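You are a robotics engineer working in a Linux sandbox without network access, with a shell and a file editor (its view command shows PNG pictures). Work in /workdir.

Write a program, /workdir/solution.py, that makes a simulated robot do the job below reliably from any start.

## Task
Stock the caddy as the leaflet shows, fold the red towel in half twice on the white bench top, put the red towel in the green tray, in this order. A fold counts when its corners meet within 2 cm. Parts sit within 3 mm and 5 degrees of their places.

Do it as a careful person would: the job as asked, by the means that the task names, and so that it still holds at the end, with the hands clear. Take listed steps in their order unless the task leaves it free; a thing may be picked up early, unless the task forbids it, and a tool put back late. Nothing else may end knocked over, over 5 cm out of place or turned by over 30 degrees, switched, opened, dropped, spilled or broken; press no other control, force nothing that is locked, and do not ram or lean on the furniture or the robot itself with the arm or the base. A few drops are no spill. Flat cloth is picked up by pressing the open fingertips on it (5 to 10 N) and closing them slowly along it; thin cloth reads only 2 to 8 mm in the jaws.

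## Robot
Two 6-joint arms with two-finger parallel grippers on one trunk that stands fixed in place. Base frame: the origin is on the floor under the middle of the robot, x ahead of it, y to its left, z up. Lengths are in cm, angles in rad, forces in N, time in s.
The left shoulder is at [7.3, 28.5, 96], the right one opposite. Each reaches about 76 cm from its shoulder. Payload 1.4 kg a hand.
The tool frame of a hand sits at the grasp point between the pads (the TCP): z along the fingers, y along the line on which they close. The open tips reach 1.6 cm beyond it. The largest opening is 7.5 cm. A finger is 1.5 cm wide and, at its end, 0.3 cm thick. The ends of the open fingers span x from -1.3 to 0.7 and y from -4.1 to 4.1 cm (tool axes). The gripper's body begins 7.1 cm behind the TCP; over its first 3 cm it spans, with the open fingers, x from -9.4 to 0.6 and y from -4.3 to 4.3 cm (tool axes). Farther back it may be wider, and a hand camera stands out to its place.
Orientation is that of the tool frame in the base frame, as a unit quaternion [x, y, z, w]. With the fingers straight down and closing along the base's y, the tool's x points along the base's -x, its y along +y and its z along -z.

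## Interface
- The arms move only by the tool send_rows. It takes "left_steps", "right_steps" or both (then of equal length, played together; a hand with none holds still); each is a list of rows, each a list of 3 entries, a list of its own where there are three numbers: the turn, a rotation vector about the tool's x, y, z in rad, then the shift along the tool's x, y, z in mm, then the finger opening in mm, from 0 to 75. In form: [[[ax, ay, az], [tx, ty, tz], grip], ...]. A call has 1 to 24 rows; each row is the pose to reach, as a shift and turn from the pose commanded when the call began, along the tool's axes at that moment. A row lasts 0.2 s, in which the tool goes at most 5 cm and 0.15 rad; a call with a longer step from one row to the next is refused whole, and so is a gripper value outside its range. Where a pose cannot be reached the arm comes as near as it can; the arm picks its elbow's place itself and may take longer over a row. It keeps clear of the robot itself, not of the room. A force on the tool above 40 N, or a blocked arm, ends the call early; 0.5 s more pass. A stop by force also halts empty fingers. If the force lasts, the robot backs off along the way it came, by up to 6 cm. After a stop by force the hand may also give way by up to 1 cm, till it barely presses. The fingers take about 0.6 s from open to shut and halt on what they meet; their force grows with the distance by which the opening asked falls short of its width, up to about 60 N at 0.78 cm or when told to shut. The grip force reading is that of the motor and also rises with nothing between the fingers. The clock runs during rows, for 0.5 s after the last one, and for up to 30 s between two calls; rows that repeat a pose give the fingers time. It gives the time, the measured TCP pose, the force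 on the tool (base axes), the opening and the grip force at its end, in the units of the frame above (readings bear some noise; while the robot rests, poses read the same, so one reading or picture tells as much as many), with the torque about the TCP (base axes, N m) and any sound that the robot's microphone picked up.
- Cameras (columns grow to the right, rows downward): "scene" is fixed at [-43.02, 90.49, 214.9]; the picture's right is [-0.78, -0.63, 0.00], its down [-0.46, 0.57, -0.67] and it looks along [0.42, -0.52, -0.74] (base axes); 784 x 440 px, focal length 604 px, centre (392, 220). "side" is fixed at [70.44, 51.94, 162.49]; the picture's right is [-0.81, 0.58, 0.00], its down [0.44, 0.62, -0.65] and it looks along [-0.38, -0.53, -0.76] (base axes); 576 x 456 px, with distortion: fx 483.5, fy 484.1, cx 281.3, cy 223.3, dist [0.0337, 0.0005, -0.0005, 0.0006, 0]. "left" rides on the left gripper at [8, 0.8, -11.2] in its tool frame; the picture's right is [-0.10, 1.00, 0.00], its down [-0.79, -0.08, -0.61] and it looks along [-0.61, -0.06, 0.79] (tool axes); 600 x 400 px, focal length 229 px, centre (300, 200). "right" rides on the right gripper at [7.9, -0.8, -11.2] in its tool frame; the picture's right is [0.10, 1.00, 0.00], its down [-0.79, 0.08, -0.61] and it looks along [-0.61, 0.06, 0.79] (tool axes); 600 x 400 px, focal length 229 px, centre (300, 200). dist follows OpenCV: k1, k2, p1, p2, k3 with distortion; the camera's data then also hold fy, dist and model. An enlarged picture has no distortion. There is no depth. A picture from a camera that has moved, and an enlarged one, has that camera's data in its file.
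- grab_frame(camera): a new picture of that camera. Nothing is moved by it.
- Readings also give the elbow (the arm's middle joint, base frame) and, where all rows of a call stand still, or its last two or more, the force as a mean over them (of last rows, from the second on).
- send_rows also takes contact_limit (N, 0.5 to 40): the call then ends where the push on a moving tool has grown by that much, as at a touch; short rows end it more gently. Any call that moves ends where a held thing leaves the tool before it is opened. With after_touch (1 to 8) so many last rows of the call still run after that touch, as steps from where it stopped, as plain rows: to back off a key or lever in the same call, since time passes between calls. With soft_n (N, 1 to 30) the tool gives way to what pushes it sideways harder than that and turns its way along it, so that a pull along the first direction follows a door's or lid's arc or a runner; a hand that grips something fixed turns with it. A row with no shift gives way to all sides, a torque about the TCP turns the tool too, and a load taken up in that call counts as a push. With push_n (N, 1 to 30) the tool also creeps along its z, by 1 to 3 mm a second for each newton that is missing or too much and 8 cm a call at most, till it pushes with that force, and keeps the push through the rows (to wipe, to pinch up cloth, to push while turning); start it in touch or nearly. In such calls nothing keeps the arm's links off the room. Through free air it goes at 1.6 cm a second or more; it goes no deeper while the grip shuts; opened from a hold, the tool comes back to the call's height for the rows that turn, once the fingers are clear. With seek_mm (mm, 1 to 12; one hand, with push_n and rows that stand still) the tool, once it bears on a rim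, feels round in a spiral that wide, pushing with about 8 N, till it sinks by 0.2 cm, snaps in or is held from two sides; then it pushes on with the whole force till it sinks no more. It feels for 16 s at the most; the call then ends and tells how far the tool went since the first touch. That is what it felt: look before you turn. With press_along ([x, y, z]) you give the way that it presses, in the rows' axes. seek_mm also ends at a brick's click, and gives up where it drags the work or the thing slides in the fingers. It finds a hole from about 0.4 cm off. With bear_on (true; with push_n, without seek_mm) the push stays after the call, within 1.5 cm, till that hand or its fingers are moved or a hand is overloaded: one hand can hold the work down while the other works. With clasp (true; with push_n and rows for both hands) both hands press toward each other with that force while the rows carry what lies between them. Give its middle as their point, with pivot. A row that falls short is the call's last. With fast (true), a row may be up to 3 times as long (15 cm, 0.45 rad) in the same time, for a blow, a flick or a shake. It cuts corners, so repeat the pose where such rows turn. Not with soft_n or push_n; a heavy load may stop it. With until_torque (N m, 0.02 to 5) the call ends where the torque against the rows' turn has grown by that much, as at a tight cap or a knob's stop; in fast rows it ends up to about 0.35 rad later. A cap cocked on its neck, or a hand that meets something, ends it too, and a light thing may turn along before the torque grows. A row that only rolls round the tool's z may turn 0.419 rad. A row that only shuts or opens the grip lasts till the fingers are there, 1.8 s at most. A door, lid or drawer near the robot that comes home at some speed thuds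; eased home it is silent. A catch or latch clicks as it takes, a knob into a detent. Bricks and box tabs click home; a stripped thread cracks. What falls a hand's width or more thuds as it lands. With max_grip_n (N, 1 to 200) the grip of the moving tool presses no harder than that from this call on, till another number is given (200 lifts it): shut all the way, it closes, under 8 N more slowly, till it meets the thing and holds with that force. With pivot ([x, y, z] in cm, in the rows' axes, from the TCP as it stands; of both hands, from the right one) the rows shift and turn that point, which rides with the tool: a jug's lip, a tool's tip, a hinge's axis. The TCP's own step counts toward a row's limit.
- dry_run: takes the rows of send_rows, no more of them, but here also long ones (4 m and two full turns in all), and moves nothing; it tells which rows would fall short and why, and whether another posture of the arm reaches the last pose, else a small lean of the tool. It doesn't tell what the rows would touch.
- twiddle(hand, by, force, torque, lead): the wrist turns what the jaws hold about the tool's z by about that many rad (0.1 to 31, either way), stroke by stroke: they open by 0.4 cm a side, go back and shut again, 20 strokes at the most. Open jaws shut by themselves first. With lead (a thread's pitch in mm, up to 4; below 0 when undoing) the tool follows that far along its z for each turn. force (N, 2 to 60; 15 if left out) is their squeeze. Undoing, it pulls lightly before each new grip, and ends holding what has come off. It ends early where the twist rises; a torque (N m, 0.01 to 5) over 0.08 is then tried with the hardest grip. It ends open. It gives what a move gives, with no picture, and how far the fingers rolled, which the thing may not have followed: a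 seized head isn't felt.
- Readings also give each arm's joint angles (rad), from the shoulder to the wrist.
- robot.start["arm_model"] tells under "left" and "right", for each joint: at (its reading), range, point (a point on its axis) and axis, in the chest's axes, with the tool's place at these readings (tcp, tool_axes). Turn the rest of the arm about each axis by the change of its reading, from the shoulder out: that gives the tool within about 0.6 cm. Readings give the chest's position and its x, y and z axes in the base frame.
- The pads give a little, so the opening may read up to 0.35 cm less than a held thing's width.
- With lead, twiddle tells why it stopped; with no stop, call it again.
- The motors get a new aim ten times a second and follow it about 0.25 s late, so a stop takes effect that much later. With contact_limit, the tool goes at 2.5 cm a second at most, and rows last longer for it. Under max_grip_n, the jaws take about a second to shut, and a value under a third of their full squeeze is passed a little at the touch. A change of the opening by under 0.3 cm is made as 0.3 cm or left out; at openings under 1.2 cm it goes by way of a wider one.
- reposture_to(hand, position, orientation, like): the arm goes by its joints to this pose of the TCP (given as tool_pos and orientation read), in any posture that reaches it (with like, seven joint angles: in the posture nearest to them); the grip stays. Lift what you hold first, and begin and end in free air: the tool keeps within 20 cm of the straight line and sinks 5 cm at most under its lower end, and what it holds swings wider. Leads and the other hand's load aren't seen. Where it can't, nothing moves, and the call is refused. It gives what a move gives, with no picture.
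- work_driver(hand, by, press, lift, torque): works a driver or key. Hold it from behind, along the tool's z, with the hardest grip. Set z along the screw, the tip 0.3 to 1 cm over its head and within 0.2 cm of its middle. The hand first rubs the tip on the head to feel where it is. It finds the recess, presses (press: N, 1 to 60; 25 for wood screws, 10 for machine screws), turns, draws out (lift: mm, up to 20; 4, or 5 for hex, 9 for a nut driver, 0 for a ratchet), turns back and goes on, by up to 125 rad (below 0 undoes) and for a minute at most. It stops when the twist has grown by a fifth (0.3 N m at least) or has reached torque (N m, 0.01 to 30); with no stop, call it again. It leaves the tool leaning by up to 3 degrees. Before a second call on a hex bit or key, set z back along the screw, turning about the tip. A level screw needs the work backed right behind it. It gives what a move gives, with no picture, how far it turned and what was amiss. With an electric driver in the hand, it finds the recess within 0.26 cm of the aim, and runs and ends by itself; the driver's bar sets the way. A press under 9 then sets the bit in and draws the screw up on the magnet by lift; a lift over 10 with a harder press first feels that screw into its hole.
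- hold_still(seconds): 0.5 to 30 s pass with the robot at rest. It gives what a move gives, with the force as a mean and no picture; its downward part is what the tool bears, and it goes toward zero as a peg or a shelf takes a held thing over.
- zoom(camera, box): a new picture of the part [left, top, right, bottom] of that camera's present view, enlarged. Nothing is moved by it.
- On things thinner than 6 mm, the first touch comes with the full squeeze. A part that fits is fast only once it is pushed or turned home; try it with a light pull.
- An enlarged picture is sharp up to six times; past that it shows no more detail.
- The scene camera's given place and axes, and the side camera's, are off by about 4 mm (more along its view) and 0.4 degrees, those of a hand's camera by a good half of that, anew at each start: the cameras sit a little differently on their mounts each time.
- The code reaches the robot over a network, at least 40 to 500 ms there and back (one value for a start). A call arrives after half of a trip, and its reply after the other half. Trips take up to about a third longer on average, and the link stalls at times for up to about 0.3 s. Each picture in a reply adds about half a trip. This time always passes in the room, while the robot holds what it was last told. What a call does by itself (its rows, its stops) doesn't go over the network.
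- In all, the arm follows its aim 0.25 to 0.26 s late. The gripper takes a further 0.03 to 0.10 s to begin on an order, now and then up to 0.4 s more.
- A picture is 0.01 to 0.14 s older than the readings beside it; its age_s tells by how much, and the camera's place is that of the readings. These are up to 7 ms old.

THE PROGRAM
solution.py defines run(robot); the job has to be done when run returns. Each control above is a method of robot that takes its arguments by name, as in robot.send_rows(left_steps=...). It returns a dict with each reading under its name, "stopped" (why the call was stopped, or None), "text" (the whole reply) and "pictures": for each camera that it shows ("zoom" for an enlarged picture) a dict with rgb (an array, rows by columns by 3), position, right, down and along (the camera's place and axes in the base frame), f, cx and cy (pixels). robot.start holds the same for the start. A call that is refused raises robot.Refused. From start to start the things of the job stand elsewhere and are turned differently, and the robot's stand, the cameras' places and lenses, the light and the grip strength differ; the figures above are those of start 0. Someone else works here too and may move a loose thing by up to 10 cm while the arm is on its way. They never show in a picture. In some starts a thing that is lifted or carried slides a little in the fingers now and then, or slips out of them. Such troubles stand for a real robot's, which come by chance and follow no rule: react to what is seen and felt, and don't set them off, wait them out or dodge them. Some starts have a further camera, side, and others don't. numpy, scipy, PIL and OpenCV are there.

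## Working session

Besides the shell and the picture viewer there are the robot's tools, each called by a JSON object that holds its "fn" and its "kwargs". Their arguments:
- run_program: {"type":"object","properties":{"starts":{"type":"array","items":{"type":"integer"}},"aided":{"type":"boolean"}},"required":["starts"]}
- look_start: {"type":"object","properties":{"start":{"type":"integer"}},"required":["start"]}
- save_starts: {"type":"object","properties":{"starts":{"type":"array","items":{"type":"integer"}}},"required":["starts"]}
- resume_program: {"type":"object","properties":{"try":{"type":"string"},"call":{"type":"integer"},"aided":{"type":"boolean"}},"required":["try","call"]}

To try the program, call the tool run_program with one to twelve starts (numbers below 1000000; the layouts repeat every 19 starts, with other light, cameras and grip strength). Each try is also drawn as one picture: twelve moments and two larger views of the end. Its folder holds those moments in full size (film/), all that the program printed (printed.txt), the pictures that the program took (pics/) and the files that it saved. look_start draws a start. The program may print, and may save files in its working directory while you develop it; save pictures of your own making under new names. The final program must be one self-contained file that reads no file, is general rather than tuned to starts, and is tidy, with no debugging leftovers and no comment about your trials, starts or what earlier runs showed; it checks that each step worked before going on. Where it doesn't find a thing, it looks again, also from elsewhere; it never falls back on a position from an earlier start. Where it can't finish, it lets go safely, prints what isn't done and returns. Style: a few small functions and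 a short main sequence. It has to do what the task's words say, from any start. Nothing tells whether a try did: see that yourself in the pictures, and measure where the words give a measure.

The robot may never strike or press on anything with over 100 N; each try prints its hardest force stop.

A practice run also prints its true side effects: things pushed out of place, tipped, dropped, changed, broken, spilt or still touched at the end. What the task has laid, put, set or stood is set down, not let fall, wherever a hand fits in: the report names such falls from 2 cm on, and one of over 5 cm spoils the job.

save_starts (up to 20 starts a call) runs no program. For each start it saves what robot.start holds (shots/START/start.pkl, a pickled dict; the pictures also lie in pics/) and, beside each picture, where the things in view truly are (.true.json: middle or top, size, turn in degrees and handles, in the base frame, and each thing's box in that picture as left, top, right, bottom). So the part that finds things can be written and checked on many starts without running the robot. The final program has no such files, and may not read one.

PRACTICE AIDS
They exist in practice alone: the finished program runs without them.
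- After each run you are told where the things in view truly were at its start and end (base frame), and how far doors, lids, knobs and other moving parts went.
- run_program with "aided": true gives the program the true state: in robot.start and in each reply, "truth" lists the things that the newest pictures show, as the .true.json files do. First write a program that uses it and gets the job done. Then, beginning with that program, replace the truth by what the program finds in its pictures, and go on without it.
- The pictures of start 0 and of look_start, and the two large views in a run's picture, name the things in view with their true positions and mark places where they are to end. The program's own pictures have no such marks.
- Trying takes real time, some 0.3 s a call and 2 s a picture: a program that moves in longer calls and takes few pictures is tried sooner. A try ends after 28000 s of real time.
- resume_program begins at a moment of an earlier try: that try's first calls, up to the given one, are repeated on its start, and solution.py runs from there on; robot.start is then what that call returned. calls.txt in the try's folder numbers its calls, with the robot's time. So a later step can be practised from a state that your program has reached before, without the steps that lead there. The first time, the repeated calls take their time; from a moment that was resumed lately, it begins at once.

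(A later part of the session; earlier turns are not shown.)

View /workdir/v/a.png

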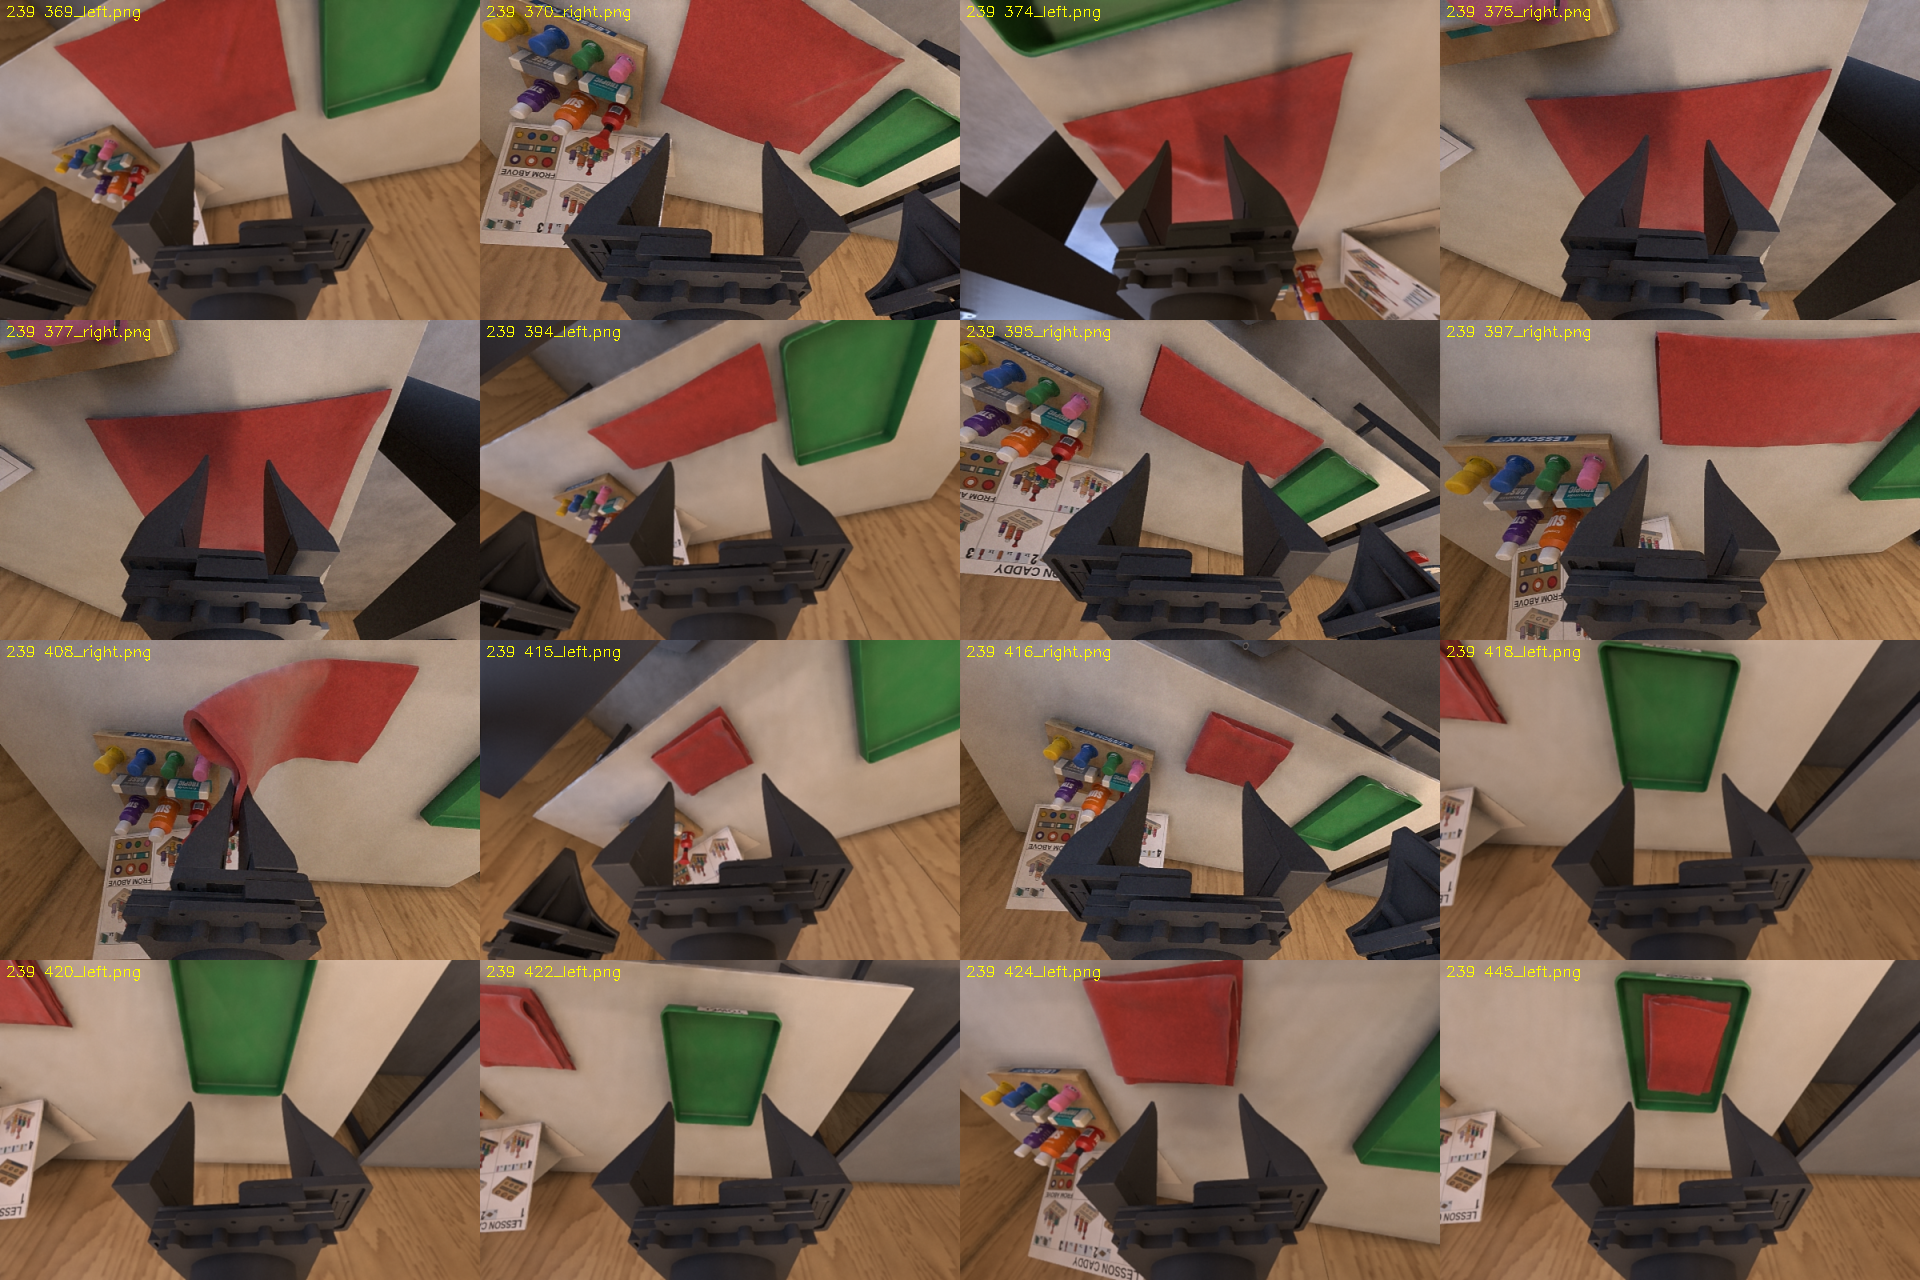

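```bash
cd /workdir; ls; ls dev | head -100; wc -l src/*; cat src/j_towel.py
```

```text
__pycache__
dev
pics
runs
shots
solution.py
src
start0
v
build.sh
cal.pkl
cols.py
dig.sh
e1.py
e10.py
e11.py
e12.py
e2.py
e3.py
e4.py
e5.py
e6.py
e6d.py
e7.py
e8.py
e9.py
ed.py
fit0.py
fit1.py
fr.py
hand.py
kin0.py
lib.py
lying.pkl
mock.py
p1.py
p2.py
p3.py
p30.py
p4.py
p40.py
p41.py
p42.py
p43.py
p44.py
p45.py
p46.py
p47.py
p48.py
p49.py
p5.py
p50.py
p51.py
p52.py
p53.py
p54.py
p6.py
prof.py
prof2.py
prof3.py
prof4.py
pv.py
q1.py
q10.py
q11.py
q12.py
q13.py
q14.py
q15.py
q16.py
q17.py
q18.py
q19.py
q2.py
q20.py
q21.py
q22.py
q23.py
q3.py
q30.py
q31.py
q32.py
q4.py
q40.py
q41.py
q42.py
q43.py
q44.py
q5.py
q50.py
q51.py
q52.py
q53.py
q54.py
q55.py
q6.py
q7.py
q8.py
q9.py
qq.py
queue.json
res.py
s1.py
s2.py
s3.py
show.py
sol_e5.py
sol_e6.py
sol_e7.py
  161 src/a_geometry.py
  214 src/b_vision.py
  188 src/c_rig.py
  221 src/d_items.py
  123 src/e_survey.py
   93 src/f_plan.py
  283 src/g_stock.py
  136 src/h_patch.py
  122 src/i_cloth.py
  263 src/j_towel.py
   37 src/k_main.py
 1841 total


# ---------------------------------------------------------------- folding the towel

# The layers of a fold take bends of different lengths. Pinching the first fold askew and laying the second
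# a little short, by this many degrees and cm, evens that out, so that the corners meet.
SKEW, ALLOWANCE = 9, (-0.5, -0.3)


class Site:
    """The free part of the bench: how near the robot a thing may lie, and where the caddy and the tray leave room."""

    def __init__(self, rig):
        self.right = caddy_bounds(rig)[:, 1].max()
        self.tray = find_tray(rig)
        self.left = min(self.tray.outline[:, 1].min(), self.right + 52)
        self.y = (self.left + self.right) / 2
        self.near = max(bench_edge(rig, self.y) + 3.5, np.clip(rig.caddy()[0, 3] - 18.5, 24.5, 27.5))
        self.middle = np.array([self.near + SHORT / 2, self.y])
        self.spreads, self.tried = 0, None


def abreast(x, y, lift, width, yaw, lean=0.0):
    """Both hands' poses for carrying cloth between them."""
    return {hand: holding(hand, (x, y + side * width / 2), lift, -side * yaw, side * lean) for hand, side in SIDE.items()}


def span(rig):
    return norm(tips(rig, "left") - tips(rig, "right"))


def free_yaw(rig, hand, xy, wanted, tilt):
    """The yaw nearest to the wanted one at which a hand can pinch at a place without touching the stock."""
    boxes = [box for name in POCKETS for box in solids(name, seat(rig, name))]
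    for yaw in sorted([wanted, *range(-90, 91, 15)], key=lambda yaw: abs(yaw - wanted)):
        points = apply(fingertips(hand, xy, 0, yaw, tilt), hand_points(hand, 4))
        if min(gap(points, *box).min() for box in boxes) > 2:
            return yaw
    raise Failed("the stock is in the hand's way")


def take_corner(rig, hand, cloth, corner):
    """Pinch the cloth just inside a corner, after a closer look. The tilt keeps the fingers off folds farther in. Returns the spot."""
    inward, tilt = unit(cloth.middle - corner), 22
    inside = 1.45 * inward + 0.5 * (hand == "left") * np.array([inward[1], -inward[0]]) * np.sign(inward[0])
    most = 50 if inward[0] > 0 else 90
    for _ in range(2):
        yaw = free_yaw(rig, hand, corner + inside, np.clip(heading(inward), -most, most), tilt)
        hover(rig, {hand: (corner + inside, yaw, tilt * (corner[0] > 25))}, 3.7)
        off = see_towel(rig, hand, 0.4, corner).outline - corner
        tip = off[(off @ inward + 0.4 * norm(off, axis=1)).argmin()]
        corner = corner + tip
        if norm(tip) < 4:
            pinch(rig, {hand: (corner + inside, yaw, tilt)})
            return corner + inside, yaw, tilt
    raise Failed("the towel's corner is not where it was")


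def take_side(rig, cloth, corners):
    """Pinch the right corner, draw it away until the other hand has room, and pinch the left one. Returns the hands' spots."""
    xy, yaw, tilt = take_corner(rig, "right", cloth, corners["right"])
    away = xy - corners["left"]
    xy = xy + unit(away) * max(27 - norm(away), 0)
    xy[0] = max(xy[0], 27)
    carry(rig, [at_spots({"right": (xy, yaw, tilt)}, 7)], 8)
    return {"right": (xy, yaw, tilt), "left": take_corner(rig, "left", cloth, corners["left"])}


def long_side(site, cloth):
    """The corners by which to lift the towel: the near ones, unless those lie too close to the robot or have not served."""
    near = cloth.corners(-1)
    if cloth.area > 0.75 * LONG * SHORT and abs(near["left"][1] - near["right"][1]) > 34:
        return near if min(corner[0] for corner in near.values()) > 24.5 else cloth.corners(1)
    return cloth.near_corners() if site.tried is None else cloth.likely_corners(site.tried)


def spread(rig, site, cloth):
    """Lift the towel by two corners, draw them apart and drag it down flat toward the robot."""
    spots = take_side(rig, cloth, long_side(site, cloth))
    x, across = max(site.near + 9, 35), unit(spots["left"][0] - spots["right"][0])
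    width, far = 36, min(site.near + 35.5, 71)
    middle = np.array([max(x - 2, (spots["left"][0] + spots["right"][0])[0] / 2), site.y])
    wide = {hand: (middle + SIDE[hand] * across * np.clip(span(rig) - 3, 26, width) / 2, *spot[1:]) for hand, spot in spots.items()}
    site.spreads, site.tried = site.spreads + 1, np.zeros((2, 2))
    carry(rig, [at_spots(spots, 8), at_spots(wide, 17), abreast(x, site.y, 31.5, width - 1, 45)], 11)
    way = [(far + 2, 31, 0), (far - 4, 26, 0), (site.near + 20, 20, 0), (site.near + 10, 9.5, 0.3), (site.near + 3.5, 3.5, 0.7), (site.near, 1.2, 1)]
    carry(rig, [abreast(x, site.y, lift, width + more, 45) for x, lift, more in way], 11)
    site.tried = [tips(rig, hand)[:2] for hand in SIDE]
    let_go(rig, SIDE, 3, (-1.5, 0))
    return site.middle


def fetch(rig, site, cloth):
    """Pinch the towel wherever a hand gets at it, away from the tray's rim, and trail it over the free part of the bench."""
    hand = "left" if cloth.middle[1] > site.y - 8 else "right"
    places = [xy for xy in grid(np.arange(26, 75), np.arange(site.right + 5, 65)).reshape(-1, 2)
              if cloth.depth(xy) > 2 and abs(site.tray.depth(xy)) > 4.5]
    if not places:
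        raise Failed("the towel lies where no hand gets at it")
    xy = min(places, key=lambda xy: norm(xy - FOOT[hand][:2, 3]))
    spots = {hand: (xy, free_yaw(rig, hand, xy, bearing(hand, xy), 4), 4)}
    hover(rig, spots, 5)
    pinch(rig, spots)
    carry(rig, [at_spots(spots, 14), {hand: holding(hand, xy, 32, 0)}], 11)
    site.tried = np.zeros((2, 2))
    trail_down(rig, site)
    return site.middle


def lies_flat(cloth, slack):
    """Whether the towel lies open with its long sides across, its short sides straight and shortened by no more than the slack."""
    far, near = [cloth.far_corner(side) for side in SIDE.values()], cloth.corners(-1).values()
    square = all(abs(back @ inward) < 0.22 and norm(cloth.along(tip, back, 17) - tip - 17 * back) < 0.9
                 and SHORT - slack < norm(other - tip) < SHORT + 2 for (tip, back, inward), other in zip(far, near))
    return square and abs(norm(far[0][0] - far[1][0]) - LONG) < 1.6 and cloth.area > 0.88 * LONG * SHORT


def crease_spot(cloth, hand):
    """The spot just inside the middle of the open towel's short side."""
    tip, back, _ = cloth.far_corner(SIDE[hand])
    middle = cloth.along(tip, back, SHORT / 2 + 0.2)
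    inward = SIDE[hand] * np.array([-back[1], back[0]])
    return middle + (2.2 if hand == "left" else 1.7) * inward, heading(inward) - SKEW, 4


def fold_open(rig, site, cloth):
    """The first fold: lift the towel by its middle line, so that the halves hang even, and lay it down with the crease near."""
    spots = {hand: crease_spot(cloth, hand) for hand in SIDE}
    hover(rig, spots, 4.5)
    ends = {hand: see_towel(rig, hand, 0.4, spots[hand][0]) for hand in SIDE}
    closer = {hand: crease_spot(ends[hand], hand) for hand in SIDE}
    if max(norm(closer[hand][0] - spots[hand][0]) for hand in SIDE) > 2:
        raise Failed("the towel is not where it was")
    if site.spreads < 3 and min(ends[hand].end_length(hand) for hand in SIDE) < SHORT - 1.2:
        return spread(rig, site, cloth)
    pinch(rig, closer)
    x, end = (closer["left"][0] + closer["right"][0])[0] / 2, max(site.near + 2, 31.5)
    y, width = site.left - LONG / 2 - 2.5, LONG - 3.9
    carry(rig, [abreast(x, y, lift, width, 90) for lift in (8, 17)], 8)
    way = [(20, 16, 0), (17, 12, 0), (10, 8, 10), (5.5, 4.7, 25), (2.5, 3.2, 35), (0, 1.6, 35)]
    carry(rig, [abreast(end + ahead, y, lift, width, 90, lean) for ahead, lift, lean in way], 9)
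    let_go(rig, SIDE, 4.5, (-4, 0))
    return np.array([end + SHORT / 4, y])


def take_end(rig, hand, cloth, level, lean, opening, least, grip_in):
    """Nip all layers of the folded towel at its end on the hand's side, near the loose corners."""
    for closer in (False, True):
        tip, back, inward = cloth.far_corner(SIDE[hand])
        edge = cloth.along(tip, back, grip_in)
        if not closer:
            rig.opening[hand] = opening
            travel(rig, {other: astride(hand, edge, inward, lean, opening, -1, 15) if other == hand else parked(other) for other in SIDE})
            cloth = see_towel(rig, hand, level, edge)
    nip(rig, hand, edge, inward, lean, opening)
    if rig.width(hand) < least:
        unhand(rig, hand, -inward)
        raise Failed("the fingers do not hold all layers")
    return tips(rig, hand)[:2]


def fold_strip(rig, site, cloth):
    """The second fold: draw the strip within the right hand's reach and lay its right end on its left."""
    def over(xy, lift, lean):
        return {"right": holding("right", xy, lift, 0, lean, 3)}

    x, y = take_end(rig, "right", cloth, 0.8, 6, 4.6, 0.55, SHORT / 4)
    carry(rig, [over((x, y + 1), 5, 6), over((x, y + 3), 14, 4), over((x, y - 1), 21, 1), over((x, site.right + 2.5), 24, 0)], 8)
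    tip, back, inward = see_towel(rig, "right", 1.0, tips(rig, "right")).far_corner(1, 0.3)
    end = tip + SHORT / 4 * back + ALLOWANCE
    if abs(end[0] - x) > 5 or inward[1] > -0.9:
        raise Failed("the strip does not lie straight")
    way = [(21, 17, 0), (15, 14.5, -9), (10, 10, -18), (6.5, 6, -27), (4.5, 3.4, -30)]
    carry(rig, [over(end + short * inward, lift, lean) for short, lift, lean in way], 8)
    carry(rig, [over(end + 2.6 * inward, 2.5, -30)], 4)
    unhand(rig, "right", -inward)
    return end + inward * LONG / 4 - (2, 0)


def next_step(site, cloth, misses):
    """The step that the towel's shape calls for, unless that has failed time and again."""
    if misses % 4 == 3 or site.tray.depth(cloth.middle) > 0:
        return fetch
    if cloth.measures((LONG, SHORT / 2), 2.5) and abs(cloth.yaw) > 65:
        return fold_strip
    return fold_open if lies_flat(cloth, 2 if site.spreads < 4 else 3) else spread


def fold_towel(rig, site):
    """Go on step by step until the towel lies folded twice. Returns it as seen then."""
    middle, misses = site.middle, 0
    for _ in range(24):
        cloth = find_towel(rig, middle)
        if cloth.measures((LONG / 2, SHORT / 2), 3) and abs(cloth.yaw) > 65:
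            return cloth
        try:
            middle, misses = next_step(site, cloth, misses)(rig, site, cloth), 0
        except Failed:
            middle, misses = cloth.middle, misses + 1
            trail_down(rig, site)
    raise Failed("the towel is not folded")


def trail_down(rig, site):
    """Draw whatever hangs from the hands out on the free part of the bench, slantwise if only one holds it, and let go."""
    high = [hand for hand in SIDE if rig.holds(hand) and tips(rig, hand)[2] > BENCH + 12]
    way = [(24, 13, 27), (14, 13, 14), (5, 13, 4)] if len(high) > 1 else [(23, -7, 28), (13, 6, 16), (4, 19, 4)]
    if high:
        for hand in [hand for hand in SIDE if not rig.holds(hand)]:
            rig.opening[hand] = 7.5
            travel(rig, {hand: parked(hand)})
        rig.move({hand: [holding(hand, (site.near + x, site.y + y * SIDE[hand]), lift, 0) for x, y, lift in way] for hand in high}, 11)
    set_down(rig)


def set_down(rig):
    """Lower whatever cloth the hands hold to the bench, let go of it and rise."""
    hands = [hand for hand in SIDE if rig.opening[hand] == 0]
    if hands:
        rig.move({hand: [raised(rig.at(hand), min(rig.at(hand)[2, 3], BENCH + 7))] for hand in hands}, 10)
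        let_go(rig, hands)
    rise(rig, SIDE)


# ---------------------------------------------------------------- the tray

def in_left(xy, lift, yaw, lean):
    return {"left": holding("left", xy, lift, yaw, lean)}


def lift_packet(rig, site, cloth):
    """Lift the folded towel by the middle of its loose end, until it hangs free."""
    for least in (0.95, 0.85, 0.7):
        with suppress(Failed):
            x, y = take_end(rig, "left", cloth, 1.5, 12, 7.0, least, SHORT / 4 + 0.3)
            break
        cloth = fold_towel(rig, site)
    else:
        raise Failed("the fingers do not get hold of the folded towel")
    carry(rig, [in_left((x, y - 1), 5, 0, -10), in_left((x, y - 6), 12, 0, -5), in_left((x, y - 11), 25, 0, 0)], 8)


def lay_packet(rig, end, yaw):
    """Lay the hanging towel down fold first, so that it reaches out from the held end in this direction."""
    along = ray(yaw)
    way = [(19.5, 24.9, 0), (19, 18.5, 0), (14, 12.6, -8), (7.1, 6.7, -20), (2.5, 3.8, -28), (0, 2.2, -28)]
    stages = [in_left(end + ahead * along, lift, yaw + 90, lean) for ahead, lift, lean in way]
    carry(rig, [in_left((tips(rig, "left")[:2] + end + 16 * along) / 2, 26, (yaw + 90) / 2, 0), stages[0]], 12)
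    for part in (stages[:2], stages[2:4], stages[4:]):
        carry(rig, part, 8)
    rig.grip(["left"], [1.3, 2.2, 3.2])
    rig.shift(["left"], [(*(-1.5 * along), 4)], 6)


def lay_in_tray(rig, site, cloth):
    """Carry the folded towel by its loose end, lay it along the tray and see that it lies there."""
    tray = find_tray(rig)
    lift_packet(rig, site, cloth)
    lay_packet(rig, tray.middle - 5.8 * ray(tray.yaw) + 0.5 * ray(tray.yaw + 90), tray.yaw)
    overlook(rig, tray.middle, ["left"])
    packet = see_towel(rig, "left", 1.8, tray.middle)
    if not packet.measures((LONG / 2, SHORT / 2), 3) or norm(packet.middle - tray.middle) > 4.5:
        raise Failed("the towel does not lie folded in the tray")
```

```bash
cd /workdir; cat src/i_cloth.py src/h_patch.py src/k_main.py
```

```text
# ---------------------------------------------------------------- handling cloth

def jaws(hand, xy, lift, yaw, tilt, lean=0.0, most=60):
    """The tool pose with the fingertips over a place, tilted as nearly so as reach and the robot's body allow; None if there is none."""
    tip = np.array([*xy[:2], BENCH + lift])
    for angle in sorted(range(-16, most + 1, 2), key=lambda angle: abs(angle - tilt)):
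        T = tool((0, 0, 0), yaw, angle, lean)
        T = shifted(T, tip + UP * 0.6 * abs(np.sin(np.radians(angle))) - apply(T, (0, 0, 1.6)))
        if reachable(hand, T) and min(gap(apply(T, hand_points(hand, 4)), *box).min() for box in (PLATE, POST[hand])) > 2.5:
            return T
    return None


def fingertips(hand, xy, lift, yaw, tilt=4, lean=0.0):
    """The same, with the yaw giving way toward the arm's own direction where it must."""
    toward = (bearing(hand, xy) - yaw + 180) % 360 - 180
    for share in np.arange(0, 1.01, 0.1):
        T = jaws(hand, xy, lift, yaw + share * toward, tilt, lean * (1 - share), 70 if abs(toward) * (1 - share) < 35 else 40)
        if T is not None:
            return T
    for turn in (20, -20, 40, -40, 60, -60):
        T = jaws(hand, xy, lift, yaw + turn, tilt)
        if T is not None:
            return T
    raise Failed(f"{np.round(xy)} is out of the {hand} hand's reach")


def tips(rig, hand):
    return apply(rig.at(hand), (0, 0, 1.6))


def at_spots(spots, lift):
    """The tool poses over each hand's spot, which is a place, a yaw and a tilt."""
    return {hand: fingertips(hand, xy, lift, yaw, tilt) for hand, (xy, yaw, tilt) in spots.items()}


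def carry(rig, stages, speed):
    """Take the hands through their poses stage by stage."""
    stopped = rig.move({hand: [stage[hand] for stage in stages] for hand in stages[0]}, speed)
    if stopped:
        raise Failed(stopped)


def hover(rig, spots, opening):
    """Bring each hand's open fingers over its spot; an idle hand gets out of the way."""
    rig.opening.update(dict.fromkeys(spots, opening))
    travel(rig, {**{hand: parked(hand) for hand in SIDE if rig.opening[hand]}, **at_spots(spots, 19)})
    carry(rig, [at_spots(spots, 6)], 15)


def press(rig, poses, depth):
    """Come down on the bench at these poses. The arms are soft: they aim below it, step by step, until it is well felt."""
    for up, speed in ((2.4, 7), (0.9, 3.5)):
        rig.move({hand: [shifted(T, UP * up)] for hand, T in poses.items()}, speed)
    free = {hand: rig.borne(hand) for hand in poses}
    for step, enough in zip([0.9] + [depth / 3] * 5, (11, 11, 11, 11, 7, 6)):
        light = [hand for hand in poses if rig.borne(hand) < free[hand] + enough]
        if not light or rig.shift(light, [-UP * step], 3.5):
            break


def gather(rig, poses, depth, drift=(0, 0, 0)):
    """Close the pressing fingertips slowly, the hands drifting so far for each cm of closing."""
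    for _ in range(4):
        start = max(map(rig.width, poses))
        openings = [*np.arange(start - 0.5, 0.9, -0.5), 0]
        path = [pose(np.multiply(drift, start - max(width, 0.8))) for width in [start] + openings]
        if not rig.send({hand: [way @ rig.read(hand) for way in path] for hand in poses}, openings, max_grip_n=200):
            break
        press(rig, {hand: raised(rig.at(hand), T[2, 3]) for hand, T in poses.items()}, depth)
    rig.grip(poses, [0])


def pinch(rig, spots, depth=1.8):
    """Pinch up the cloth at each hand's spot and lift it a little."""
    press(rig, at_spots(spots, 0), depth)
    gather(rig, at_spots(spots, 0), depth)
    rig.shift(spots, [UP * (depth + 2.5)], 7)
    if not all(map(rig.holds, spots)):
        raise Failed("the fingers hold no cloth")


def let_go(rig, hands, opening=3.0, back=(0, 0)):
    rig.grip(hands, list(np.linspace(0, opening, 4)[1:]))
    rig.shift(hands, [(*back, 4)], 6)
    rise(rig, hands)


def holding(hand, xy, lift, yaw, lean=0.0, spare=0.0):
    """A tool pose for carrying cloth, with the fingertips over a place and some reach to spare."""
    out = np.r_[spare * ray(bearing(hand, xy)), 0]
    tip, T = np.array([*xy[:2], BENCH + lift]) + out, tool((0, 0, 0), yaw, 4, lean)
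    try:
        return shifted(within_reach(hand, shifted(T, tip - apply(T, (0, 0, 1.6))), pivot=tip), -out)
    except Failed:
        return fingertips(hand, xy, lift, yaw, 4, lean)


def astride(hand, edge, inward, lean, opening, depth, lift):
    """The tool pose that leans toward an edge of cloth, with its lower fingertip that deep under the edge."""
    across = np.r_[inward * np.cos(np.radians(lean)), np.sin(np.radians(lean))]
    middle = np.r_[edge + inward * depth, lift] + across * (opening / 2 + 0.3)
    return fingertips(hand, middle[:2], middle[2], heading(inward) + 90 * SIDE[hand], 4, -SIDE[hand] * lean)


def nip(rig, hand, edge, inward, lean, opening):
    """Pin the cloth with one finger and sweep its edges up with the other."""
    poses = {hand: astride(hand, edge, inward, lean, opening, -1, 0)}
    press(rig, poses, 1.6)
    gather(rig, poses, 1.6, np.r_[inward * np.cos(np.radians(lean)), -0.6 * np.sin(np.radians(lean))] / 2)


def unhand(rig, hand, outward):
    """Let go of an edge that has been laid down, leaving the finger on the cloth's side where it is."""
    T = rig.read(hand)
    across = T[:3, 1] * np.sign(T[:2, 1] @ outward)
    way = np.r_[across[:2], abs(across[2])] / 2
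    rig.send({hand: [shifted(T, way * w) for w in (0, 0.3, 1.2, 2.2, 2.2)]}, [1.3, 2.2, 3.2, 3.2])
    rig.shift([hand], [(*(outward * far), up) for far, up in ((2, 0.8), (4, 1.2), (5, 5))], 6)
    rise(rig, [hand])


# ---------------------------------------------------------------- seeing the towel and the tray

LONG, SHORT = 41.7, 29.2


class Patch:
    """The outline, on a level over the bench, of a large thing near a place that has a colour. Near views count most."""

    def __init__(self, views, colour, level, middle, span=36):
        axis, shares, weights = np.linspace(-span, span, 601), [], []
        plan = grid(middle[0] + axis, middle[1] + axis, [BENCH + level])[:, :, 0]
        for view in views:
            uv = view.project(plan)
            shares.append(cv2.morphologyEx(view.sample(view.like(colour), uv), cv2.MORPH_CLOSE, np.ones((5, 5))))
            inside = np.clip(cv2.distanceTransform(np.uint8(view.clear(uv)), cv2.DIST_L2, 3) / 25 - 0.1, 0, 1)
            weights.append(inside ** 2 * (40 / norm(plan - view.T[:3, 3], axis=2)) ** 8)
        seen = np.sum(weights, 0)
        contours, _ = cv2.findContours(np.uint8(np.sum(np.multiply(shares, weights), 0) > 0.5 * seen), cv2.RETR_EXTERNAL, cv2.CHAIN_APPROX_NONE)
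        j, i = max(contours, default=np.zeros((1, 1, 2), int),
                   key=lambda ring: cv2.contourArea(ring) / (25 - min(cv2.pointPolygonTest(ring, (300, 300), True), 0)))[:, 0].T
        self.outline = plan[i, j, :2].astype(np.float32)
        self.area = cv2.contourArea(self.outline)
        if self.area < 8:
            raise Failed(f"the {colour} is not to be seen")
        self.whole = not ndimage.maximum_filter(seen < 0.02, 9, mode="constant", cval=True)[i, j].any()
        middle, size, yaw = cv2.minAreaRect(self.outline)
        self.middle, self.size = np.array(middle), np.array(sorted(size))
        self.yaw = (yaw + 90 * (size[1] > size[0]) + 90) % 180 - 90

    def measures(self, sides, slack):
        """Whether it is a rectangle with about these sides."""
        return bool((abs(self.size - sorted(sides)) < slack).all() and self.area > 0.86 * self.size.prod())

    def along(self, corner, way, distance):
        """The outline's point at a distance from a corner, most nearly in a direction."""
        off = self.outline - corner
        return self.outline[(unit(off) @ way - abs(norm(off, axis=1) - distance)).argmax()]

    def far_corner(self, side, ahead=1.0):
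        """The corner away from the robot on the left or right, and the directions of its edges: back, and inward."""
        tip = self.outline[(self.outline @ (ahead, side)).argmax()]
        back, inward = (unit(self.along(tip, way, 11) - self.along(tip, way, 1.5)) for way in ((-1, 0), (0, -side)))
        return tip, back, inward

    def corners(self, ahead):
        """The far pair (ahead is 1) or the near pair (-1) of an open towel's corners, for each hand."""
        return {hand: self.outline[(self.outline @ (ahead, side)).argmax()] for hand, side in SIDE.items()}

    def end_length(self, hand):
        """The length of an open towel's side next to a hand."""
        return norm(self.corners(1)[hand] - self.corners(-1)[hand])

    def near_corners(self):
        """The ends of the side that faces the robot, for each hand."""
        ring = cv2.approxPolyDP(cv2.convexHull(self.outline), 1.2, True)[:, 0]
        k = (np.roll(ring, 1, 0) - ring)[:, 1].argmax()
        return {"left": ring[k - 1], "right": ring[k]}

    def likely_corners(self, tried):
        """The corners that are most likely the ends of a long side, for each hand, but for a pair that has been tried."""
        ring = cv2.approxPolyDP(cv2.convexHull(self.outline), 1.2, True)[:, 0]
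        sharp = 1 + (unit(np.roll(ring, 1, 0) - ring) * unit(np.roll(ring, -1, 0) - ring)).sum(1)

        def promise(i, j):
            length, again = norm(ring[i] - ring[j]), norm(ring[[i, j]] - tried) < 9
            beyond = norm(ring[[i, j]] - [FOOT[hand][:2, 3] for hand in SIDE], axis=1).max() > 62
            in_line = ring[i, 1] - ring[j, 1] < 0.45 * length
            return length * (length < LONG + 2) - 30 * (again or beyond or in_line) + 6 * min(sharp[i], sharp[j], 1) + np.random.normal(0, 1.5)

        pairs = [(i, j) for i in range(len(ring)) for j in range(len(ring)) if ring[i, 1] > ring[j, 1]]
        return dict(zip(SIDE, ring[list(max(pairs, key=lambda pair: promise(*pair)))]))

    def depth(self, xy):
        """How far a place lies inside the outline."""
        return cv2.pointPolygonTest(self.outline, (float(xy[0]), float(xy[1])), True)


def bench_views(rig, hands):
    views = [rig.look(hand) for hand in hands]
    for view in views:
        hide_stock(rig, view, POCKETS)
    return views


def see_towel(rig, hand, level, middle):
    return Patch(bench_views(rig, [hand]), "towel", level, middle)


def overlook(rig, middle, hands):
    """Bring the hands' cameras over a place and park the other hand."""
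    targets = {hand: np.r_[middle + (-4, 11 * SIDE[hand] * (len(hands) - 1)), BENCH] for hand in hands}
    rig.opening.update(left=7.5, right=7.5)
    travel(rig, {hand: viewpoint(hand, targets[hand], -0.4 * bearing(hand, targets[hand]), 8, 103) if hand in hands
                 else parked(hand) for hand in SIDE})


def search(rig, colour, level, hands, places):
    """Look for a patch at these places in turn, and go on looking round it until all of it has been seen."""
    for middle in places:
        views = []
        try:
            for aside in ((0, 0), (6, 0), (-5, 0), (0, 7), (0, -7)):
                overlook(rig, np.clip(np.add(middle, aside), (28, -25), (62, 60)), hands)
                views += bench_views(rig, hands)
                patch = Patch(views, colour, level, middle)
                middle = patch.middle
                if patch.whole:
                    break
            if patch.area > 150:
                return patch
        except Failed:
            continue
    raise Failed(f"the {colour} is not to be seen")


def find_towel(rig, middle):
    return search(rig, "towel", 0.5, SIDE, [middle, (35, 15), (55, -10), (55, 25)])


def find_tray(rig):
    return search(rig, "tray", 3.5, ["left"], [(45, 40), (35, 55), (58, 25), (35, 15)])


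def bench_edge(rig, y):
    """How far ahead the bench begins: at a straight border with the bare top behind it, or else under the robot's plate."""
    overlook(rig, np.array([32, y]), SIDE)
    xs, borders = np.arange(20, 46, 0.2), []
    for view in map(rig.look, SIDE):
        uv = view.project(grid(xs, y + np.arange(-24, 25), [BENCH])[:, :, 0])
        tones, seen = view.sample(view.tones, uv), ndimage.minimum_filter1d(view.clear(uv), 13, 0)
        step = np.minimum(norm(ndimage.gaussian_filter1d(tones, 1.5, 0, order=1), axis=2), 0.04)
        borders.append(((step * seen)[:-6] * (norm(tones[6:], axis=2) < 0.4)).mean(1))
    border = np.max(borders, 0)
    return xs[border.argmax() * (border.max() > 0.012)]


# ---------------------------------------------------------------- the job

def withdraw(rig):
    """Let go of whatever is still held and take the hands clear."""
    set_down(rig)
    rig.opening.update(left=7.5, right=7.5)
    travel(rig, {hand: parked(hand) for hand in SIDE})


def finish_towel(rig):
    """Fold the towel and lay it in the tray; should it come undone on the way, it is folded anew."""
    site = Site(rig)
    for tries_left in (2, 1, 0):
        packet = fold_towel(rig, site)
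        try:
            return lay_in_tray(rig, site, packet)
        except Failed:
            trail_down(rig, site)
            if not tries_left:
                raise


def run(robot):
    rig, to_do = Rig(robot), ["stocking the caddy", "putting the folded towel in the tray"]
    try:
        find_caddy(rig)
        calibrate(rig)
        stock_caddy(rig)
        to_do.pop(0)
        finish_towel(rig)
        print("Done: the caddy is stocked and the towel lies folded in the tray.")
    except (Failed, robot.Refused) as reason:
        print(f"Not done: {', '.join(to_do)}; {reason}.")
    with suppress(Failed, robot.Refused):
        withdraw(rig)
```

```bash
cd /workdir; cat src/c_rig.py; ls runs | tail -15; ls runs/032_start239 | head -20; tail -45 runs/032_start239/calls.txt | cut -c1-200
```

```text
# ---------------------------------------------------------------- the robot

# What the pictures have to show: each arm's joint offsets, foot and camera mount; the fixed cameras' places;
# the play that differs from one picture to the next; and the caddy's place and turn.
SPREAD = {"left": [0.015, 0.015, 0.015, 0.04, 0.03, 0.05] + [0.008] * 3 + [0.4] * 3 + [0.004] * 3 + [0.2] * 3,
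          "scene": [0.007] * 3 + [0.4, 0.4, 0.8], "play": [0.003] * 3 + [0.07] * 3, "caddy": [5.0, 5.0, 10.0]}
SPREAD.update(right=SPREAD["left"], side=SPREAD["scene"])
ENDS = np.cumsum([len(v) for v in SPREAD.values()])
PART = {name: slice(end - len(SPREAD[name]), end) for name, end in zip(SPREAD, ENDS)}


class Calibration:
    """A Kalman filter for the gap between the readings and the truth, fed with pictures of the caddy."""

    def __init__(self, mounts):
        self.mounts = mounts
        self.errors = np.zeros(ENDS[-1])
        self.doubt = np.diag(np.concatenate(list(SPREAD.values())) ** 2)

    def reset(self, part, value=0.0):
        self.errors[PART[part]] = value
        self.doubt[PART[part]] = self.doubt[:, PART[part]] = 0
        self.doubt[PART[part], PART[part]] = np.diag(np.square(SPREAD[part]))

    def true_tool(self, hand, read, errors=None):
        e = (self.errors if errors is None else errors)[PART[hand]]
        q = joints(hand, read)
        return nudged(FOOT[hand], e[6:12]) @ forward(q + e[:6]) @ inv(FOOT[hand] @ forward(q)) @ read

    def read_tool(self, hand, true):
        read = true
        for _ in range(3):
            read = read @ inv(self.true_tool(hand, read)) @ true
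        return read

    def camera(self, name, read, errors=None):
        e = self.errors if errors is None else errors
        if name in SIDE:
            read = self.true_tool(name, read @ inv(self.mounts[name]), e) @ self.mounts[name]
        return nudged(read, e[PART[name]][-6:] + e[PART["play"]])

    def caddy(self, errors=None):
        x, y, yaw = (self.errors if errors is None else errors)[PART["caddy"]]
        return standing((x, y), yaw, BENCH + CADDY[2])

    def learn(self, view, guess=None, nudge=0.0):
        """Fit the pockets' rims, which may have been nudged, and learn from it. Returns the share of edges that fit."""
        def seen(errors):
            return inv(self.camera(view.camera, view.read, errors)) @ self.caddy(errors)

        self.reset("play")
        self.doubt[PART["caddy"], PART["caddy"]] += np.diag(np.square([nudge, nudge, 3 * nudge]))
        view.T, before = self.camera(view.camera, view.read), seen(self.errors)
        H = np.stack([twist(inv(before) @ seen(self.errors + d)) / 1e-4 for d in 1e-4 * np.eye(ENDS[-1])], 1)
        prior = H @ self.doubt @ H.T
        x, left, share = fit_outline(view, rims_outline(POCKETS), self.caddy(), prior, 0.45, guess)
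        if share > 0.3:
            gain = self.doubt @ H.T @ inv(prior)
            self.errors += gain @ x
            self.doubt -= gain @ (prior - left) @ gain.T
            view.T = self.caddy() @ inv(nudged(before, x))
            self.reset("play")
        return share


class Rig(Calibration):
    """The robot, moved and read in true poses."""

    def __init__(self, robot):
        self.robot, self.now, self.lenses = robot, robot.start, robot.start["pictures"]
        super().__init__({hand: inv(self.read(hand)) @ camera_pose(self.lenses[hand]) for hand in SIDE})
        self.opening = {hand: 7.5 for hand in SIDE}
        self.whites = {}

    def read(self, hand):
        return pose(self.now[hand + "_tool_pos"], Rotation.from_quat(self.now[hand + "_orientation"]).as_matrix())

    def at(self, hand):
        return self.true_tool(hand, self.read(hand))

    def width(self, hand):
        return self.now[hand + "_width"]

    def borne(self, hand):
        return self.now[hand + "_ft_force"][2]

    def holds(self, hand):
        return self.opening[hand] == 0 and self.width(hand) > 0.1

    def send(self, paths, openings=None, **options):
        """Play each hand's poses, the first being where it is. Returns why it stopped, if it did.

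        Rows count from the last command, so whatever the arm hangs behind that is made up for on the way.
        """
        rows = {}
        for hand, path in paths.items():
            grips = [self.opening[hand]] * len(path) if openings is None else openings
            rows[hand + "_steps"] = [row(twist(inv(path[0]) @ T), grip) for T, grip in zip(path[1:], grips)]
            self.opening[hand] = grips[-1]
        self.now = self.robot.send_rows(**rows, **options)
        return self.now["stopped"]

    def route(self, goals, speed, by_joints):
        """Each hand's poses row by row, and for each row how many of the goals are behind it."""
        paths, passed = {hand: [self.read(hand)] for hand in goals}, [0]
        for k, targets in enumerate(zip(*goals.values())):
            legs = {hand: leg(hand, paths[hand][-1], self.read_tool(hand, T), by_joints) for hand, T in zip(goals, targets)}
            steps = np.array([twist(inv(at(t)) @ at(t + 0.1)) for at in legs.values() for t in np.arange(10) / 10])
            count = int(10 * max(norm(steps[:, :3], axis=1).max() / 0.13, norm(steps[:, 3:], axis=1).max() * 5 / speed))
            for hand, at in legs.items():
                paths[hand] += [at(t) for t in np.linspace(0, 1, count + 2)[1:]]
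            passed += [k] * count + [k + 1]
        return {hand: path[:25] for hand, path in paths.items()}, passed[:25]

    def move(self, goals, speed=18.0, by_joints=False):
        """Take the hands through their true poses together, in straight lines or joint by joint. Returns what stopped them."""
        laden = [hand for hand in goals if self.opening[hand] == 0]
        for _ in range(20):
            paths, passed = self.route(goals, speed, by_joints)
            stopped = self.send(paths)
            misses = np.max([[apart(self.read(hand), T) for T in path] for hand, path in paths.items()], 0)
            if stopped and ("left the tool" not in stopped or not all(map(self.holds, laden))):
                return stopped
            fell_short = not stopped and misses[-1] > 4
            if fell_short and by_joints and misses[0] < 1:
                break
            by_joints = by_joints or fell_short
            goals = {hand: poses[passed[misses[:-1].argmin() if stopped or fell_short else -1]:] for hand, poses in goals.items()}
            if not any(goals.values()):
                return None
        return "the way is blocked"

    def shift(self, hands, offsets, speed):
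        """Take the hands through these offsets from where they are."""
        return self.move({hand: [shifted(self.at(hand), by) for by in offsets] for hand in hands}, speed)

    def grip(self, hands, openings, **options):
        return self.send({hand: [np.eye(4)] * (len(openings) + 1) for hand in hands}, openings, **options)

    def picture(self, camera, points):
        lens = self.lenses[camera]
        size = np.array(lens["rgb"].shape[1::-1])
        if points is None and camera in SIDE:
            return self.robot.grab_frame(camera=camera)["pictures"][camera]
        box = [0, 0, *(size - 1)]
        if points is not None:
            read = self.read(camera) @ self.mounts[camera] if camera in SIDE else camera_pose(lens)
            p = apply(inv(self.camera(camera, read)), points).reshape(-1, 3)
            uv = np.clip([lens["cx"], lens["cy"]] + lens["f"] * p[:, :2] / np.maximum(p[:, 2:], 0.5), 0, size)
            half = size / 2 * np.clip((np.ptp(uv, axis=0) / size).max() * 1.1, 0.2, 0.99)
            middle = np.clip((uv.min(0) + uv.max(0)) / 2, half + 0.5, size - half - 0.5)
            box = [*(middle - half), *(middle + half)]
        return self.robot.zoom(camera=camera, box=[float(v) for v in box])["pictures"]["zoom"]

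    def look(self, camera, points=None):
        """A picture from a camera that is at rest, enlarged round the points if any are given."""
        if camera in SIDE and joints(camera, self.read(camera))[2] < 0.9:
            self.now = self.robot.hold_still(seconds=2)
        for _ in range(4):
            picture = self.picture(camera, points)
            if camera not in SIDE or apart(self.read(camera) @ self.mounts[camera], camera_pose(picture), 25) < 0.2:
                break
            self.now = self.robot.hold_still(seconds=1)
        return self.view(camera, picture)

    def view(self, camera, picture):
        view = View(camera, picture, self.camera(camera, camera_pose(picture)), self.whites.get(camera))
        self.whites[camera] = view.white
        if camera in SIDE:
            view.hide_hand(inv(self.mounts[camera]), self.width(camera))
        return view


def row(step, opening):
    return [step[:3].tolist(), (10 * step[3:]).tolist(), 10 * float(opening)]


def leg(hand, start, end, by_joints):
    """The way from one pose to another, which leans if the joints' ranges call for that, as a function of its share done."""
    with suppress(Failed):
        end = within_reach(hand, end, slacks=[0.03])
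    if not by_joints:
        step = twist(inv(start) @ end)
        return lambda t: nudged(start, t * step)
    a, b = joints(hand, start), joints(hand, end)
    return lambda t: FOOT[hand] @ forward(a + t * (b - a))
031_start224
031_start226
031_start227
032_start228
032_start230
032_start231
032_start232
032_start234
032_start236
032_start239
032_start240
032_start241
032_start242
032_start245
032_start246
calls.txt
film
film.png
pics
printed.txt
solution.py
355 490.5 s send_rows
356 491.6 s send_rows
357 492.5 s send_rows
358 493.4 s send_rows
359 494.3 s send_rows
360 496.6 s send_rows
361 497.4 s send_rows
362 502.5 s send_rows
363 502.7 s grab_frame
364 507.8 s send_rows
365 509.2 s send_rows
366 510.7 s send_rows
367 513.2 s send_rows
368 515.3 s send_rows
369 518.0 s send_rows
370 518.2 s grab_frame
371 518.5 s grab_frame
372 521.2 s send_rows
373 521.4 s grab_frame
374 522.6 s send_rows
375 522.8 s grab_frame
376 524.3 s send_rows
377 524.4 s grab_frame
378 527.6 s send_rows
379 527.8 s grab_frame
380 530.4 s send_rows
381 531.7 s send_rows
382 532.8 s send_rows
383 533.6 s send_rows
384 534.5 s send_rows
385 535.4 s send_rows
386 539.2 s send_rows
387 540.1 s send_rows
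388 544.4 s send_rows
389 545.6 s send_rows
390 550.9 s send_rows
391 552.8 s send_rows
392 555.9 s send_rows
393 557.6 s send_rows
394 558.9 s send_rows
395 560.4 s send_rows
396 562.6 s send_rows
397 565.7 s send_rows
398 565.9 s grab_frame
399 567.5 s send_rows
```

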